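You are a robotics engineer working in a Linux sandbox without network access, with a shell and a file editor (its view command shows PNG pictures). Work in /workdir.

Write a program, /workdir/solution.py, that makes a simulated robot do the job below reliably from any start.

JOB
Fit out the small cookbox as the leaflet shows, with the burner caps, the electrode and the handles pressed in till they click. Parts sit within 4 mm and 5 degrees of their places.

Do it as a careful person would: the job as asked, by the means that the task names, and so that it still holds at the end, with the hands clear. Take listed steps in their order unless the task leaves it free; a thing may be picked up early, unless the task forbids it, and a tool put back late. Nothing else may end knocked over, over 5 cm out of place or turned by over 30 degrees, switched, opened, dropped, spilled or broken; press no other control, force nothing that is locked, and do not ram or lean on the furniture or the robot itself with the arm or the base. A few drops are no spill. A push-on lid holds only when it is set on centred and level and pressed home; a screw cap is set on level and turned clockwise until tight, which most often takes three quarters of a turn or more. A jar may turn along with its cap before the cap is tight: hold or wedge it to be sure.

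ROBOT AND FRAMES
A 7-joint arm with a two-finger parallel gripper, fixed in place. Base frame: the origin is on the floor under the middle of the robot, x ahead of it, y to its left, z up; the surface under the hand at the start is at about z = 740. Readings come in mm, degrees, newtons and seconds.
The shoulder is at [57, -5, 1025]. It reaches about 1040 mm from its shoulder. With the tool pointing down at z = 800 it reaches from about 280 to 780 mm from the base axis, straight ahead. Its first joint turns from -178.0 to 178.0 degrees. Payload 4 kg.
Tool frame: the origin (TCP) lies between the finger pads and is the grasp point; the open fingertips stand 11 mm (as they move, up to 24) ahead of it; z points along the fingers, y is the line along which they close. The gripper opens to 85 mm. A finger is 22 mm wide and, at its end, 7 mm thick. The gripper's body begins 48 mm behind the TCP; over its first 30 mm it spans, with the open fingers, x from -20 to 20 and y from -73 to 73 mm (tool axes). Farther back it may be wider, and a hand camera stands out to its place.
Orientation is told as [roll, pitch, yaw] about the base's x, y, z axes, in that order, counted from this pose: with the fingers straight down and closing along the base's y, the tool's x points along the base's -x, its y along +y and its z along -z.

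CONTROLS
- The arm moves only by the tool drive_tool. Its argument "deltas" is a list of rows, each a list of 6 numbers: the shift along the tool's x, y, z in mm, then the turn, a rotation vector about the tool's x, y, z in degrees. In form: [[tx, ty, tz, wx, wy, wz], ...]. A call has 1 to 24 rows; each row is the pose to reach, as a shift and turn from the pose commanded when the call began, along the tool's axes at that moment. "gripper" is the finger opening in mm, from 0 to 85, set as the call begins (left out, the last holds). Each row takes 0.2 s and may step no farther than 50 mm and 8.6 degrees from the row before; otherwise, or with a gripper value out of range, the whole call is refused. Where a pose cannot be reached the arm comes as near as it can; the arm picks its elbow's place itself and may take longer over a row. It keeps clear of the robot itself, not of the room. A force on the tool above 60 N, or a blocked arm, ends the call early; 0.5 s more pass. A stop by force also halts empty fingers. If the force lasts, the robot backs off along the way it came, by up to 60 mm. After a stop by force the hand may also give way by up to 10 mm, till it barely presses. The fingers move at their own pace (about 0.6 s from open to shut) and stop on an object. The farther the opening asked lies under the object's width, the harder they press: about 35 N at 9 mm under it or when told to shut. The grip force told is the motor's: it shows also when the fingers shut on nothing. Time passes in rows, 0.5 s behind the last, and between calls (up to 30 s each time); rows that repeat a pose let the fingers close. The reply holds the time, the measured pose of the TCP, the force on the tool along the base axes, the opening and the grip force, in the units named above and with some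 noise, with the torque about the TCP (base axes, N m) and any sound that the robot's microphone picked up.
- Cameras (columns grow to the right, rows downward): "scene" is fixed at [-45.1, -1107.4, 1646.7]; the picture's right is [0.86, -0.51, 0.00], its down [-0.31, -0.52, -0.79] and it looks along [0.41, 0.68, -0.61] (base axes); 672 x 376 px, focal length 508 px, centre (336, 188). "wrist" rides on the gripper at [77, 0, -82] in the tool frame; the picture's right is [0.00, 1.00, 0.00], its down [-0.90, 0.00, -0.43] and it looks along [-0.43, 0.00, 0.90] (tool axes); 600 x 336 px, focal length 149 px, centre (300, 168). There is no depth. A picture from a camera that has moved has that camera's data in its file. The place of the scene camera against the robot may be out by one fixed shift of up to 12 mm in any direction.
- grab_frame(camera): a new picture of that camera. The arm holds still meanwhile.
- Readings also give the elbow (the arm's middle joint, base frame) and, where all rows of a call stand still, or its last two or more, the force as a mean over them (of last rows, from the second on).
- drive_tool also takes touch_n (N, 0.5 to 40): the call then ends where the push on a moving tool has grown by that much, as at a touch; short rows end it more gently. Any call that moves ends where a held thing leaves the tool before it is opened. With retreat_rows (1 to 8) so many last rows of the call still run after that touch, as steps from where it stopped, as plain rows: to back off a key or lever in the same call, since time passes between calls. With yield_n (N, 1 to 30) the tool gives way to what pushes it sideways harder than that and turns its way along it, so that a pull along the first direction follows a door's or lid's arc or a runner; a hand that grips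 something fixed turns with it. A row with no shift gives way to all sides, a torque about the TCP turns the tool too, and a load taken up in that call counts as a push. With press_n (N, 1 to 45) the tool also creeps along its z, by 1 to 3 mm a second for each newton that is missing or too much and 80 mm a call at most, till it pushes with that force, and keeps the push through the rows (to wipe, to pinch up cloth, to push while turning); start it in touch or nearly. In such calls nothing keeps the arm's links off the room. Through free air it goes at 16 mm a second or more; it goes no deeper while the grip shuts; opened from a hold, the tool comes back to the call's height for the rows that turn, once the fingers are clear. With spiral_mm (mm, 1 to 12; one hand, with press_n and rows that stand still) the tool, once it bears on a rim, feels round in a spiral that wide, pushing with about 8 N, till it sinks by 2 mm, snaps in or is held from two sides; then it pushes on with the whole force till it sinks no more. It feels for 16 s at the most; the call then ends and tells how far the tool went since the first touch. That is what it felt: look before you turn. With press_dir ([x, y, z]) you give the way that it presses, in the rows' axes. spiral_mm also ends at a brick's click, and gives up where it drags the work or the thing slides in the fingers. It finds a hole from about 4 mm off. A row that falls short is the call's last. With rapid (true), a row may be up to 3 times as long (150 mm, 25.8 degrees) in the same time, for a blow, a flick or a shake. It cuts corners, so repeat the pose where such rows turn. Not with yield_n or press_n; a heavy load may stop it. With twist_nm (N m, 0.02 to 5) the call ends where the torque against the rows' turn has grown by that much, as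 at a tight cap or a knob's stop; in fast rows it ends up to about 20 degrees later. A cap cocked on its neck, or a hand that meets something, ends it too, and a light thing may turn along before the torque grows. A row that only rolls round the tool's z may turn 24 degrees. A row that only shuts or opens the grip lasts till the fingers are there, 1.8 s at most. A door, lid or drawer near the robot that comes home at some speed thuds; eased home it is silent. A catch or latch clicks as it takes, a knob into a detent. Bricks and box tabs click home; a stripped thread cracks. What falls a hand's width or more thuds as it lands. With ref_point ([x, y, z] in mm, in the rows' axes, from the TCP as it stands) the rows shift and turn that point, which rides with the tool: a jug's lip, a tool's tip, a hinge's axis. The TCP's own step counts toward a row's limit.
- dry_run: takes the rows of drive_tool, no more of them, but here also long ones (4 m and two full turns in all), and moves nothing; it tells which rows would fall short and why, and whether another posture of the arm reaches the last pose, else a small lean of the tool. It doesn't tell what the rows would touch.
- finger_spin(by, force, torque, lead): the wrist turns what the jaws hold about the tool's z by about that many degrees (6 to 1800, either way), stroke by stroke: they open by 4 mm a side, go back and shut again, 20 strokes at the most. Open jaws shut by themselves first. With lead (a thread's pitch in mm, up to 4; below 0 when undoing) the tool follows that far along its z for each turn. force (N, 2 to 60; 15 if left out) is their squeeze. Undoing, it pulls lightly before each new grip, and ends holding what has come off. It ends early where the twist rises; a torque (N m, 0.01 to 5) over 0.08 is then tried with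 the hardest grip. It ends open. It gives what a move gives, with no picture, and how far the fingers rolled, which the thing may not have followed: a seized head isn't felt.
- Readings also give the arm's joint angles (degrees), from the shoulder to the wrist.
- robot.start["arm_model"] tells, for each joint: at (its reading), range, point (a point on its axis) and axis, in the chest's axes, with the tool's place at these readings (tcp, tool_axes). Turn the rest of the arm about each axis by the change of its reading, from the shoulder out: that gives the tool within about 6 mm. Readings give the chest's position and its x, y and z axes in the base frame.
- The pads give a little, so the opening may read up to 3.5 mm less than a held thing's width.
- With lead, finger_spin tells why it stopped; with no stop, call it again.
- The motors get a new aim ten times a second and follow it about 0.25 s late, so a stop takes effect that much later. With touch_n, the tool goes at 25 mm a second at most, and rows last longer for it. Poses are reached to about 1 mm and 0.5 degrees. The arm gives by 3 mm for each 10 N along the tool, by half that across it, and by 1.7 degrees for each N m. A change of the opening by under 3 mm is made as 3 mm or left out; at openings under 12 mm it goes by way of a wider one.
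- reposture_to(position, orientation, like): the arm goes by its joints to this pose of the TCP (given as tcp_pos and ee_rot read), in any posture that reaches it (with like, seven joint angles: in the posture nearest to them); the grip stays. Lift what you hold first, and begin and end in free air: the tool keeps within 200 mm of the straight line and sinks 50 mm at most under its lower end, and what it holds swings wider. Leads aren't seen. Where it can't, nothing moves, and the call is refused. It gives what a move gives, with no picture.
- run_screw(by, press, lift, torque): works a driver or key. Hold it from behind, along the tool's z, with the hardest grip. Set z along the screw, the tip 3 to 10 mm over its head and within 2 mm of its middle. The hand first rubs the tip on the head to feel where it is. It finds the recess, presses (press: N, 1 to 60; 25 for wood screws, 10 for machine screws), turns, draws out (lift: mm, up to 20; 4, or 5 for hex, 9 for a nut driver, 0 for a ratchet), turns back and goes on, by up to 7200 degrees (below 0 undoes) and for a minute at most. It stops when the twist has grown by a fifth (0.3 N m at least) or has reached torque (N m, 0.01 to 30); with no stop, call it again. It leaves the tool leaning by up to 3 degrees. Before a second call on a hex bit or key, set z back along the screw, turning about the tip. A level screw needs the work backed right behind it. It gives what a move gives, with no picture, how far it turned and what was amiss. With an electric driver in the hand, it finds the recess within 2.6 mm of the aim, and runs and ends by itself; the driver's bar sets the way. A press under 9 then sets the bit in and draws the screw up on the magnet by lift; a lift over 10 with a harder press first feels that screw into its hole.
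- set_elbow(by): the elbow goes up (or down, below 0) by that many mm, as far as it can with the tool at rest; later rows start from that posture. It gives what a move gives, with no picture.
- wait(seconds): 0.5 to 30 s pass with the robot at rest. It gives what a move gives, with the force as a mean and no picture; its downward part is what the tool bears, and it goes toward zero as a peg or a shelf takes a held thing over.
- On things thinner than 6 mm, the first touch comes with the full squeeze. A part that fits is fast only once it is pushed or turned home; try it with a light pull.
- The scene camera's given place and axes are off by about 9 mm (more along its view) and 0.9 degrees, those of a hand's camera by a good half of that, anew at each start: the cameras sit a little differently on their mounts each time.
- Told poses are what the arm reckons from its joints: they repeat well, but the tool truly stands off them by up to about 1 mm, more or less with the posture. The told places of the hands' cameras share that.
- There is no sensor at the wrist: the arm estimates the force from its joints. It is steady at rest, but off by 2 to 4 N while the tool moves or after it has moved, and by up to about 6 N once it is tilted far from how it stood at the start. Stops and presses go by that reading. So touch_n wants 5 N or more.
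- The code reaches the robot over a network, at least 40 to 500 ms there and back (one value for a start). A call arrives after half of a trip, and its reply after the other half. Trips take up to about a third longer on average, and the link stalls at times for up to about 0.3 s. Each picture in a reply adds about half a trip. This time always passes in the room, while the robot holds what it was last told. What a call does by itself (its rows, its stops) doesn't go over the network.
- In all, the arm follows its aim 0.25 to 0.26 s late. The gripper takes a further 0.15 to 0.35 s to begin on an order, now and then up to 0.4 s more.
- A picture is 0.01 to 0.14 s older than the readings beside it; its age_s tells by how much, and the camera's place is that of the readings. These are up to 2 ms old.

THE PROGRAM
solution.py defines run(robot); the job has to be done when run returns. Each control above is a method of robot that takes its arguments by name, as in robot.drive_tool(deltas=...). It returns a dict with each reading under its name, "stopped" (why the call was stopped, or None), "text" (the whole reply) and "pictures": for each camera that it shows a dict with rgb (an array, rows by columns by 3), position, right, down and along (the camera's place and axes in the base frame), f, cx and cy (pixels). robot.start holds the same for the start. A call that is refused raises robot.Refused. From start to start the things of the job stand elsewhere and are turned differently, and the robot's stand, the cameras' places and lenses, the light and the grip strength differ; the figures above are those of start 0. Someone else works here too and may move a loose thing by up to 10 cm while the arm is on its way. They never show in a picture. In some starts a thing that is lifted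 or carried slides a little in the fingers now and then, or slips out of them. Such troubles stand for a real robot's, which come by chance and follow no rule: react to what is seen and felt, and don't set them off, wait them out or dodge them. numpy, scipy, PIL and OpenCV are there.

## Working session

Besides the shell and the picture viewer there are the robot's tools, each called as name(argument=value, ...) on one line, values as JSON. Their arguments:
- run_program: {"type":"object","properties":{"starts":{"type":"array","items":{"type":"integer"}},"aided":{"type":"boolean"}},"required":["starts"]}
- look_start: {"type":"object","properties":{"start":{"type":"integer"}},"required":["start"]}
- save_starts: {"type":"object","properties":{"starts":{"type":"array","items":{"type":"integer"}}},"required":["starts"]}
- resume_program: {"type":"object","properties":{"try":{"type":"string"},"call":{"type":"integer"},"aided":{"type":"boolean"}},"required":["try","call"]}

Start 0 reads:
t: 0.0
tcp_pos: [450.3, 94.0, 1051.7]
ee_rot: [-0.1, 0.0, 0.0]
ft_force: [0.0, 0.0, 0.0]
ft_torque: [0.0, 0.0, 0.0]
finger_gap: 85.2
finger_force: 0.0
joint angles: [-30.3, 24.7, -64.8, 88.9, 22.6, 80.8, 143.8]
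elbow: [203.1, -94.0, 1409.1]
chest position: [0.0, 0.2, 1024.9]
chest axes: [[1.0, 0.0, 0.0], [0.0, 1.0, 0.0], [0.0, 0.0, 1.0]]
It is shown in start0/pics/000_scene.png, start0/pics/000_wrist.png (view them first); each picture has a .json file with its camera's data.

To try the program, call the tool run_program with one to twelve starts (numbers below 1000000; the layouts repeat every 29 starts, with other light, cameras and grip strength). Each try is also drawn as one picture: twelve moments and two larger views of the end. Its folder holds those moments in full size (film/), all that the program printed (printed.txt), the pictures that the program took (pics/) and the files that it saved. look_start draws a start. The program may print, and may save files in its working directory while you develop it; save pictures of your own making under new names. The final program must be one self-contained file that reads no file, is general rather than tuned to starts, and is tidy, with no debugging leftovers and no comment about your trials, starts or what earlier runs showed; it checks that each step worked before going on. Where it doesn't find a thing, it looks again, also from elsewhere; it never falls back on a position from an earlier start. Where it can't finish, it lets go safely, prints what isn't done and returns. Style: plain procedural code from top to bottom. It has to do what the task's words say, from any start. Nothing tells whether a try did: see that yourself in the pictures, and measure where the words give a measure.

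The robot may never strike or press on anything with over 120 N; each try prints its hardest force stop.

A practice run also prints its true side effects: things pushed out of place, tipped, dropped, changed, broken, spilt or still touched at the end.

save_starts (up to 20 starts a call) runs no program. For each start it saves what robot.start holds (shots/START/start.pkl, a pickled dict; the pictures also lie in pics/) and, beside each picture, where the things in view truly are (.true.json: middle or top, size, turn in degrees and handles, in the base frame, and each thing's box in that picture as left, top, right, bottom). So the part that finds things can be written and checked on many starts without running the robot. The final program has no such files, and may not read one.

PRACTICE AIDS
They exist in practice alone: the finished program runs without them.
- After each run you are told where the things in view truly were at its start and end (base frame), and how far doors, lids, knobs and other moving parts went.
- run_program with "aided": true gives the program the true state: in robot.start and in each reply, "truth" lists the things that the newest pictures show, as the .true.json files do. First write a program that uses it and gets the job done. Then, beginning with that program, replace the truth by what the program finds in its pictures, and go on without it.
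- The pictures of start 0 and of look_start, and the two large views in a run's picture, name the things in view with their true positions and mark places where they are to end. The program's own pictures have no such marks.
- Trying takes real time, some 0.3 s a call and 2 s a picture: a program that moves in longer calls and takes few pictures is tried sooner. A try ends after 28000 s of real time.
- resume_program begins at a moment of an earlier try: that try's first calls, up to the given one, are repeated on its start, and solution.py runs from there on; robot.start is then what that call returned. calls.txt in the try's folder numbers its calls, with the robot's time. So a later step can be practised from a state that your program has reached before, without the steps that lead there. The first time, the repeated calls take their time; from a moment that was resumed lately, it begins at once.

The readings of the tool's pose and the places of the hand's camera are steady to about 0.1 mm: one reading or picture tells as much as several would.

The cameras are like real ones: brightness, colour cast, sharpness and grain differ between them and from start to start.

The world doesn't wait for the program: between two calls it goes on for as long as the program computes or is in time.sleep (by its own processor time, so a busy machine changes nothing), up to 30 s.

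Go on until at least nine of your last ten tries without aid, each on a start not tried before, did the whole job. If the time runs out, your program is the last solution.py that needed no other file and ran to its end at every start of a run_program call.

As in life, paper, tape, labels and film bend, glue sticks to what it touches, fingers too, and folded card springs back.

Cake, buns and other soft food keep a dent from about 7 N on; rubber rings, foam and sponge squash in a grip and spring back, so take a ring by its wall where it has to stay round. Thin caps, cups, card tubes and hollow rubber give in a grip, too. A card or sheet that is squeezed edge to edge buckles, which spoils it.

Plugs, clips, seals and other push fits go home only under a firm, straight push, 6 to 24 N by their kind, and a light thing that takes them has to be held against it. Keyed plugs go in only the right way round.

```bash
cd /workdir && ls -laR . | head -50 && cat start0/pics/*.json; nproc; free -g; python3 -V; python3 -c "import cv2, scipy, numpy; print(cv2.__version__, scipy.__version__, numpy.__version__)"
```

```text
.:
total 16
drwxr-xr-x  4 agent agent 4096 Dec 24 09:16 .
drwxr-xr-x 22 root  root  4096 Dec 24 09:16 ..
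drwxr-xr-x  2 agent agent 4096 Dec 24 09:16 pics
drwxr-xr-x  3 agent agent 4096 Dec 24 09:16 start0

./pics:
total 8
drwxr-xr-x 2 agent agent 4096 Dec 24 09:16 .
drwxr-xr-x 4 agent agent 4096 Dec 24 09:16 ..

./start0:
total 12
drwxr-xr-x 3 agent agent 4096 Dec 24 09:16 .
drwxr-xr-x 4 agent agent 4096 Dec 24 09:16 ..
drwxr-xr-x 2 agent agent 4096 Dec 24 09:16 pics

./start0/pics:
total 676
drwxr-xr-x 2 agent agent   4096 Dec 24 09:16 .
drwxr-xr-x 3 agent agent   4096 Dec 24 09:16 ..
-rw-r--r-- 1 agent agent    196 Jan  1  1970 000_scene.json
-rw-r--r-- 1 agent agent 364666 Jan  1  1970 000_scene.png
-rw-r--r-- 1 agent agent    188 Jan  1  1970 000_wrist.json
-rw-r--r-- 1 agent agent 304077 Jan  1  1970 000_wrist.png
{"position": [-45.1, -1107.4, 1646.7], "right": [0.86, -0.5103, 0.0], "down": [-0.3096, -0.5218, -0.7949], "along": [0.4056, 0.6836, -0.6068], "f": 508.5, "cx": 336.0, "cy": 188.0, "age_s": 0.054}{"position": [373.5, 94.2, 1132.9], "right": [0.0, 1.0, -0.0008], "down": [0.9023, 0.0004, 0.431], "along": [0.431, -0.0007, -0.9023], "f": 148.6, "cx": 300.0, "cy": 168.0, "age_s": 0.034}2
               total        used        free      shared  buff/cache   available
Mem:               3           0           3           0           0           3
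Swap:              0           0           0
Python 3.13.15
4.12.0 1.16.1 2.3.5
```

View /workdir/start0/pics/000_scene.png

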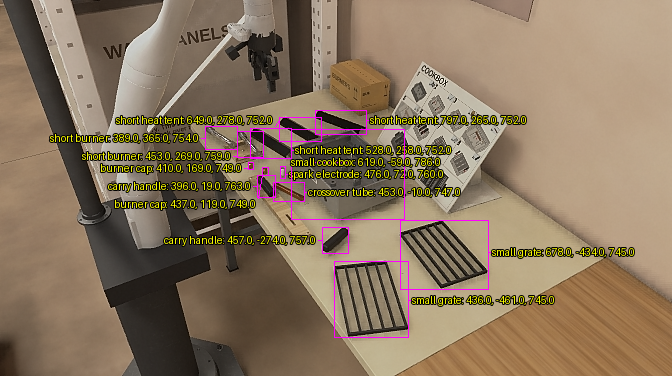

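View /workdir/start0/pics/000_wrist.png

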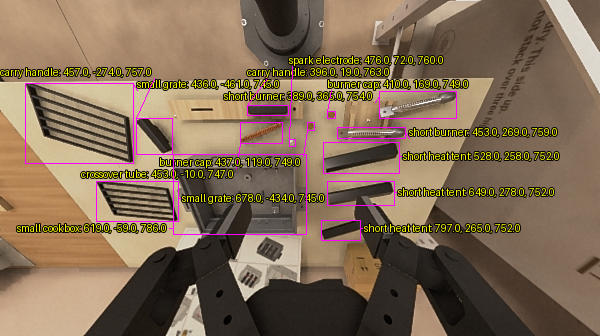

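save_starts(starts=[0,1,2,3,4,5,6,7,8,9,10,11,12,13,14,15,16,17,18,19])

```text
shots/0: start.pkl, pics/000_scene.true.json, pics/000_wrist.true.json
shots/1: start.pkl, pics/000_scene.true.json, pics/000_wrist.true.json
shots/2: start.pkl, pics/000_scene.true.json, pics/000_wrist.true.json
shots/3: start.pkl, pics/000_scene.true.json, pics/000_wrist.true.json
shots/4: start.pkl, pics/000_scene.true.json, pics/000_wrist.true.json
shots/5: start.pkl, pics/000_scene.true.json, pics/000_wrist.true.json
shots/6: start.pkl, pics/000_scene.true.json, pics/000_wrist.true.json
shots/7: start.pkl, pics/000_scene.true.json, pics/000_wrist.true.json
shots/8: start.pkl, pics/000_scene.true.json, pics/000_wrist.true.json
shots/9: start.pkl, pics/000_scene.true.json, pics/000_wrist.true.json
shots/10: start.pkl, pics/000_scene.true.json, pics/000_wrist.true.json
shots/11: start.pkl, pics/000_scene.true.json, pics/000_wrist.true.json
shots/12: start.pkl, pics/000_scene.true.json, pics/000_wrist.true.json
shots/13: start.pkl, pics/000_scene.true.json, pics/000_wrist.true.json
shots/14: start.pkl, pics/000_scene.true.json, pics/000_wrist.true.json
shots/15: start.pkl, pics/000_scene.true.json, pics/000_wrist.true.json
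shots/16: start.pkl, pics/000_scene.true.json, pics/000_wrist.true.json
shots/17: start.pkl, pics/000_scene.true.json, pics/000_wrist.true.json
shots/18: start.pkl, pics/000_scene.true.json, pics/000_wrist.true.json
shots/19: start.pkl, pics/000_scene.true.json, pics/000_wrist.true.json
```

save_starts(starts=[20,21,22,23,24,25,26,27,28])

```text
shots/20: start.pkl, pics/000_scene.true.json, pics/000_wrist.true.json
shots/21: start.pkl, pics/000_scene.true.json, pics/000_wrist.true.json
shots/22: start.pkl, pics/000_scene.true.json, pics/000_wrist.true.json
shots/23: start.pkl, pics/000_scene.true.json, pics/000_wrist.true.json
shots/24: start.pkl, pics/000_scene.true.json, pics/000_wrist.true.json
shots/25: start.pkl, pics/000_scene.true.json, pics/000_wrist.true.json
shots/26: start.pkl, pics/000_scene.true.json, pics/000_wrist.true.json
shots/27: start.pkl, pics/000_scene.true.json, pics/000_wrist.true.json
shots/28: start.pkl, pics/000_scene.true.json, pics/000_wrist.true.json
```

look_start(start=1)

```text
t: 0.0
tcp_pos: [412.8, 202.3, 1097.7]
ee_rot: [0.0, 0.0, 0.0]
ft_force: [0.0, 0.0, 0.0]
ft_torque: [0.0, 0.0, 0.0]
finger_gap: 85.1
finger_force: 0.1
joint angles: [6.3, 15.5, -31.7, 81.3, 8.1, 85.5, 142.3]
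elbow: [168.8, 6.0, 1431.0]
chest position: [0.0, 0.0, 1024.6]
chest axes: [[1.0, -0.0002, 0.0], [0.0002, 1.0, 0.0], [0.0, 0.0, 1.0]]
pictures: runs/003_start1/pics/000_scene.png, runs/003_start1/pics/000_wrist.png
```

```bash
cd /workdir && ls shots/0 shots/0/pics; cat shots/0/pics/000_scene.true.json; echo; python3 -c "
import pickle
d=pickle.load(open('shots/0/start.pkl','rb'))
for k,v in d.items():
    if k=='pictures':
        for c,p in v.items(): print(c,{a:(b if a!='rgb' else b.shape) for a,b in p.items()})
    else: print(k,v)
"
```

```text
shots/0:
pics
start.pkl

shots/0/pics:
000_scene.json
000_scene.png
000_scene.true.json
000_wrist.json
000_wrist.png
000_wrist.true.json
{"time_s": 0.0, "things": [{"name": "short burner", "centre": [389.0, 365.0, 754.0], "size": [24.0, 165.0, 24.0], "yaw": -166.0, "tilt": 33, "foot_top_z": [735.0, 774.0], "box": [205, 126, 237, 149]}, {"name": "small grate", "centre": [436.0, -461.0, 745.0], "size": [133.0, 205.0, 10.0], "yaw": -22.0, "tilt": 0, "foot_top_z": [740.0, 750.0], "box": [334, 261, 408, 337]}, {"name": "short burner", "centre": [453.0, 269.0, 759.0], "size": [24.0, 165.0, 24.0], "yaw": 180.0, "tilt": 1, "foot_top_z": [745.0, 772.0], "box": [237, 131, 263, 157]}, {"name": "small grate", "centre": [678.0, -434.0, 745.0], "size": [133.0, 205.0, 10.0], "yaw": -8.0, "tilt": 0, "foot_top_z": [740.0, 750.0], "box": [400, 220, 488, 289]}, {"name": "short heat tent", "centre": [528.0, 258.0, 752.0], "size": [44.0, 194.0, 25.0], "yaw": -166.0, "tilt": 0, "foot_top_z": [740.0, 765.0], "box": [250, 128, 291, 158]}, {"name": "short heat tent", "centre": [649.0, 278.0, 752.0], "size": [44.0, 194.0, 25.0], "yaw": 12.0, "tilt": 0, "foot_top_z": [740.0, 765.0], "box": [279, 117, 321, 141]}, {"name": "short heat tent", "centre":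 [797.0, 265.0, 752.0], "size": [44.0, 194.0, 25.0], "yaw": 23.0, "tilt": 0, "foot_top_z": [740.0, 765.0], "box": [315, 110, 366, 134]}, {"name": "crossover tube", "centre": [453.0, -10.0, 747.0], "size": [117.0, 12.0, 14.0], "yaw": -69.0, "tilt": 0, "foot_top_z": [740.0, 754.0], "box": [273, 182, 304, 201]}, {"name": "burner cap", "centre": [437.0, 119.0, 749.0], "size": [16.0, 16.0, 18.0], "yaw": 82.0, "tilt": 0, "foot_top_z": [740.0, 757.0], "box": [262, 167, 268, 175]}, {"name": "burner cap", "centre": [410.0, 169.0, 749.0], "size": [16.0, 16.0, 18.0], "yaw": 131.0, "tilt": 0, "foot_top_z": [740.0, 757.0], "box": [248, 162, 253, 169]}, {"name": "carry handle", "centre": [396.0, 19.0, 763.0], "size": [20.0, 90.0, 34.0], "yaw": 0.0, "tilt": 0, "foot_top_z": [746.0, 780.0], "box": [257, 175, 275, 197]}, {"name": "carry handle", "centre": [457.0, -274.0, 757.0], "size": [20.0, 90.0, 34.0], "yaw": -69.0, "tilt": 0, "foot_top_z": [740.0, 774.0], "box": [322, 227, 348, 253]}, {"name": "spark electrode", "centre": [476.0, 72.0, 760.0], "size": [14.0, 14.0, 40.0], "yaw": -43.0, "tilt": 0, "foot_top_z": [740.0, 780.0], "box": [280, 166, 285, 178]}, {"name": "small cookbox", "centre": [619.0, -59.0, 786.0], "size": [332.0, 218.0, 92.0], "yaw": -90.0, "tilt": 0, "foot_top_z": [740.0, 832.0], "box": [291, 129, 404, 219]}]}
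stopped None
text t: 0.0
tcp_pos: [450.3, 94.0, 1051.7]
ee_rot: [-0.1, 0.0, 0.0]
ft_force: [0.0, 0.0, 0.0]
ft_torque: [0.0, 0.0, 0.0]
finger_gap: 85.2
finger_force: 0.0
joint angles: [-30.3, 24.7, -64.8, 88.9, 22.6, 80.8, 143.8]
elbow: [203.1, -94.0, 1409.1]
chest position: [0.0, 0.2, 1024.9]
chest axes: [[1.0, 0.0, 0.0], [0.0, 1.0, 0.0], [0.0, 0.0, 1.0]]
t 0.0
tcp_pos [450.3, 94.0, 1051.7]
ee_rot [-0.1, 0.0, 0.0]
ft_force [0.0, 0.0, 0.0]
ft_torque [0.0, 0.0, 0.0]
finger_gap 85.2
finger_force 0.0
joint angles [-30.3, 24.7, -64.8, 88.9, 22.6, 80.8, 143.8]
elbow [203.1, -94.0, 1409.1]
chest position [0.0, 0.2, 1024.9]
chest axes [[1.0, 0.0, 0.0], [0.0, 1.0, 0.0], [0.0, 0.0, 1.0]]
scene {'position': array([  -45.1, -1107.4,  1646.7]), 'right': array([ 0.86  , -0.5103,  0.    ]), 'down': array([-0.3096, -0.5218, -0.7949]), 'along': array([ 0.4056,  0.6836, -0.6068]), 'f': 508.5, 'cx': 336.0, 'cy': 188.0, 'age_s': 0.054, 'rgb': (376, 672, 3)}
wrist {'position': array([ 373.5,   94.2, 1132.9]), 'right': array([ 0.e+00,  1.e+00, -8.e-04]), 'down': array([9.023e-01, 4.000e-04, 4.310e-01]), 'along': array([ 4.310e-01, -7.000e-04, -9.023e-01]), 'f': 148.6, 'cx': 300.0, 'cy': 168.0, 'age_s': 0.034, 'rgb': (336, 600, 3)}
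arm_model {'at': [-30.25, 24.75, -64.82, 88.88, 22.65, 80.82, 143.83], 'range': [[-175.0, 175.0], [-126.0, 126.0], [-175.0, 175.0], [2.0, 145.0], [-175.0, 175.0], [-117.0, 117.0], [-175.0, 175.0]], 'point': [[60.0, 0.0, -128.4], [57.3, -4.6, 0.0], [130.2, -54.5, 191.1], [203.1, -93.9, 384.5], [365.9, 32.6, 353.5], [450.2, 94.4, 336.5], [450.1, 94.3, 169.1]], 'axis': [[0.0, 0.0, 1.0], [0.5038, 0.8638, 0.0], [-0.3616, 0.2109, -0.9082], [-0.4956, 0.7816, 0.3789], [-0.7966, -0.5829, 0.1603], [-0.5907, 0.8069, -0.0013], [-0.0001, 0.0015, 1.0]], 'slides': [False, False, False, False, False, False, False], 'tcp': [450.2, 94.1, 27.0], 'tool_axes': [[-1.0, -0.0006, -0.0001], [-0.0006, 1.0, -0.0015], [0.0001, -0.0015, -1.0]]}
```

```bash
cd /workdir && mkdir -p v && python3 -c "
import cv2
a=cv2.imread('shots/0/pics/000_scene.png'); cv2.imwrite('v/a.png',cv2.resize(a[40:350,170:560],None,fx=4,fy=4,interpolation=cv2.INTER_CUBIC))
a=cv2.imread('shots/0/pics/000_wrist.png'); cv2.imwrite('v/b.png',cv2.resize(a,None,fx=2.7,fy=2.7,interpolation=cv2.INTER_CUBIC))
"
```

```text
(no output)
```

View /workdir/v/a.png

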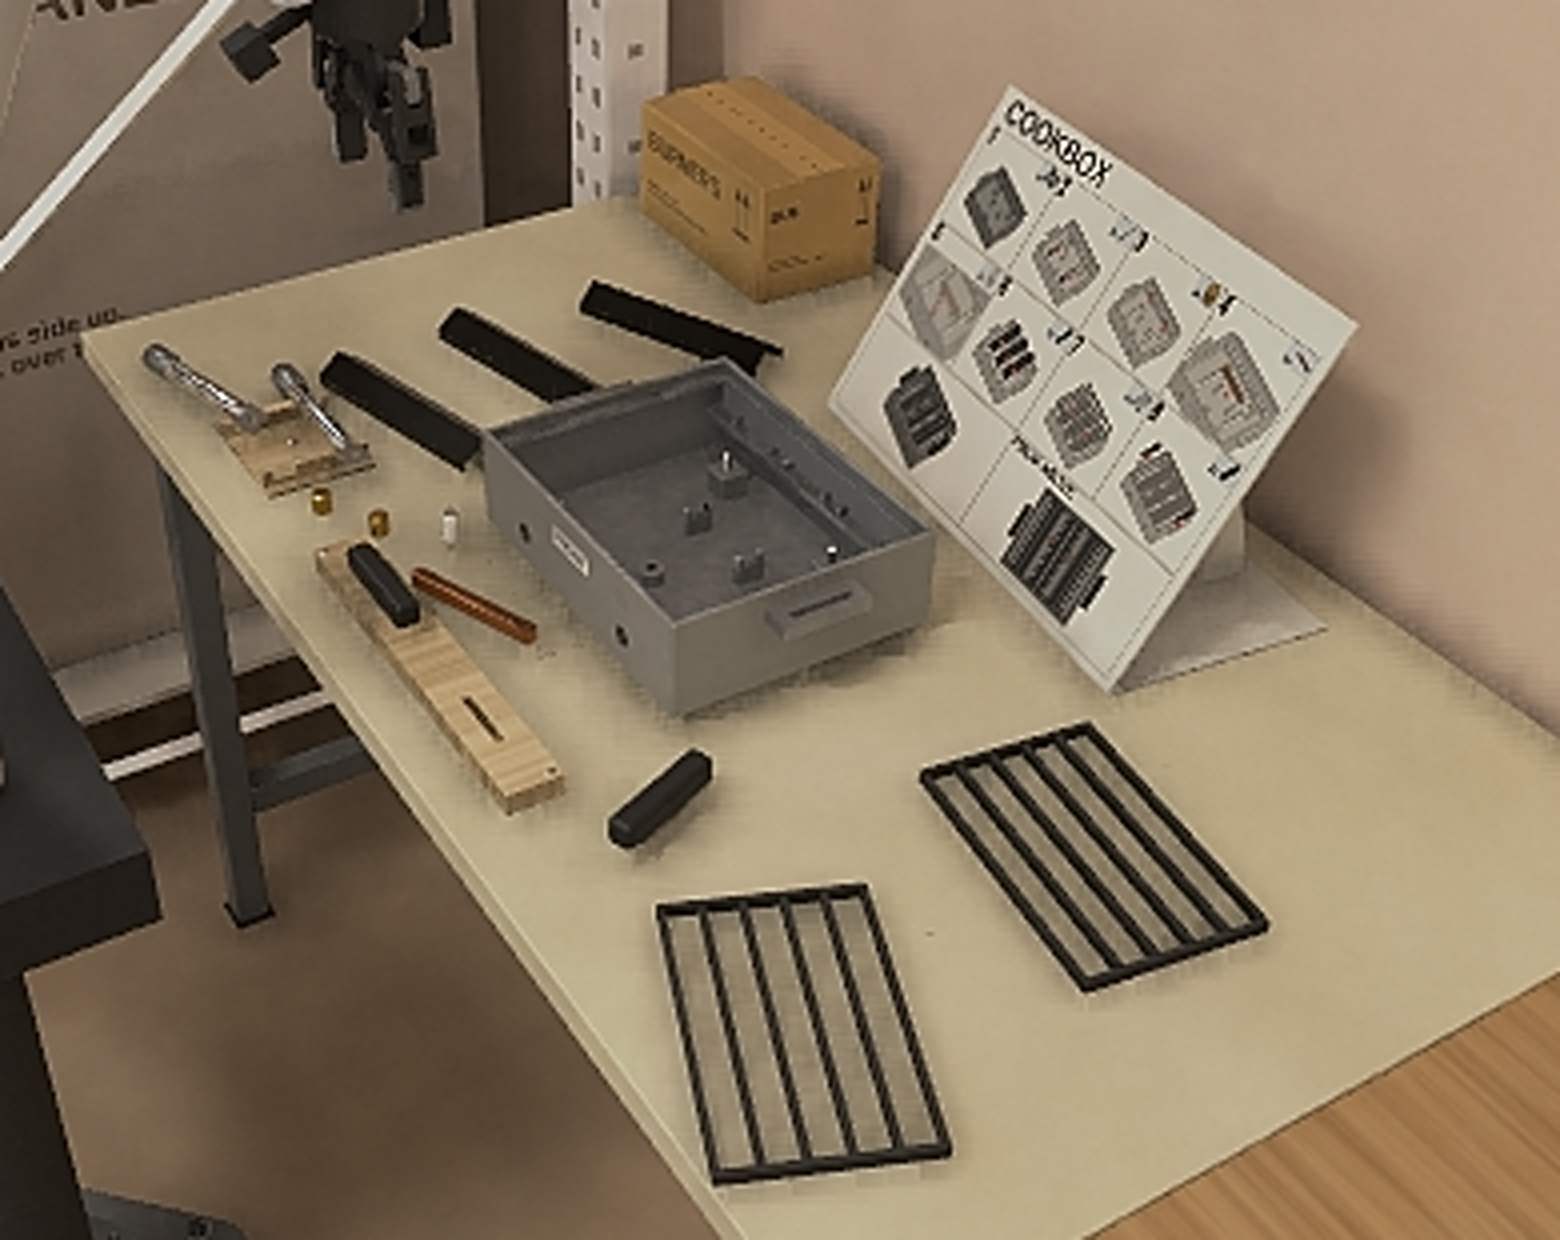

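View /workdir/v/b.png

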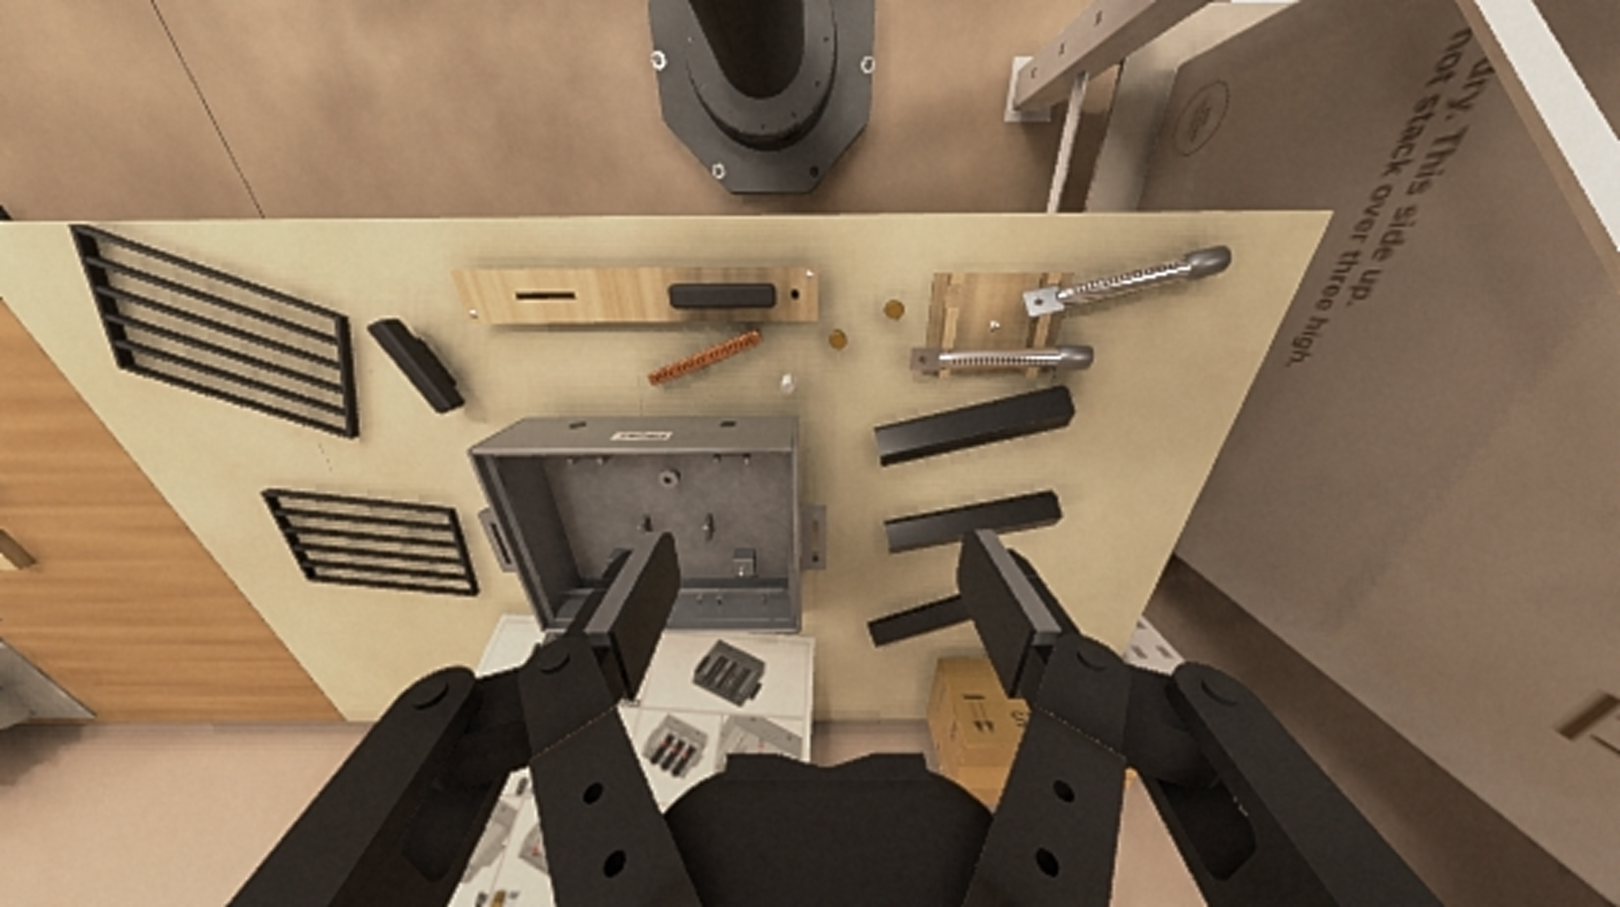

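```bash
cd /workdir && python3 -c "
import json,pickle
for s in range(29):
    d=pickle.load(open(f'shots/{s}/start.pkl','rb'))
    T={}
    for c in ('scene','wrist'):
        for t in json.load(open(f'shots/{s}/pics/000_{c}.true.json'))['things']:
            T[(t['name'],tuple(t['centre']))]=t
    print('==',s,d['tcp_pos'],d['ee_rot'],d['chest position'],d['scene']['position'],d['scene']['f'],d['wrist']['f'],len(T), list(d.keys())[-3:])
    for k in sorted(T):
        t=T[k]; print('   ',t['name'][-9:],[int(x) for x in t['centre']],[int(x) for x in t['size']] if s<2 or 'box' in t['name'] else '',int(t['yaw']),t['tilt'],[int(x) for x in t['foot_top_z']],{a:b for a,b in t.items() if a not in ('name','centre','size','yaw','tilt','foot_top_z','box')} or '')
" > all.txt; head -150 all.txt
```

```text
Traceback (most recent call last):
  File "<string>", line 9, in <module>
    print('==',s,d['tcp_pos'],d['ee_rot'],d['chest position'],d['scene']['position'],d['scene']['f'],d['wrist']['f'],len(T), list(d.keys())[-3:])
                                                              ~^^^^^^^^^
KeyError: 'scene'
```

```bash
cd /workdir && python3 -c "
import cv2,numpy as np
for n,r in enumerate([range(1,10),range(10,19),range(19,28)]):
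    ims=[cv2.imread(f'shots/{s}/pics/000_scene.png') for s in r]
    cv2.imwrite(f'v/m{n}.png',np.vstack([np.hstack(ims[i:i+3]) for i in (0,3,6)]))
"
```

```text
(no output)
```

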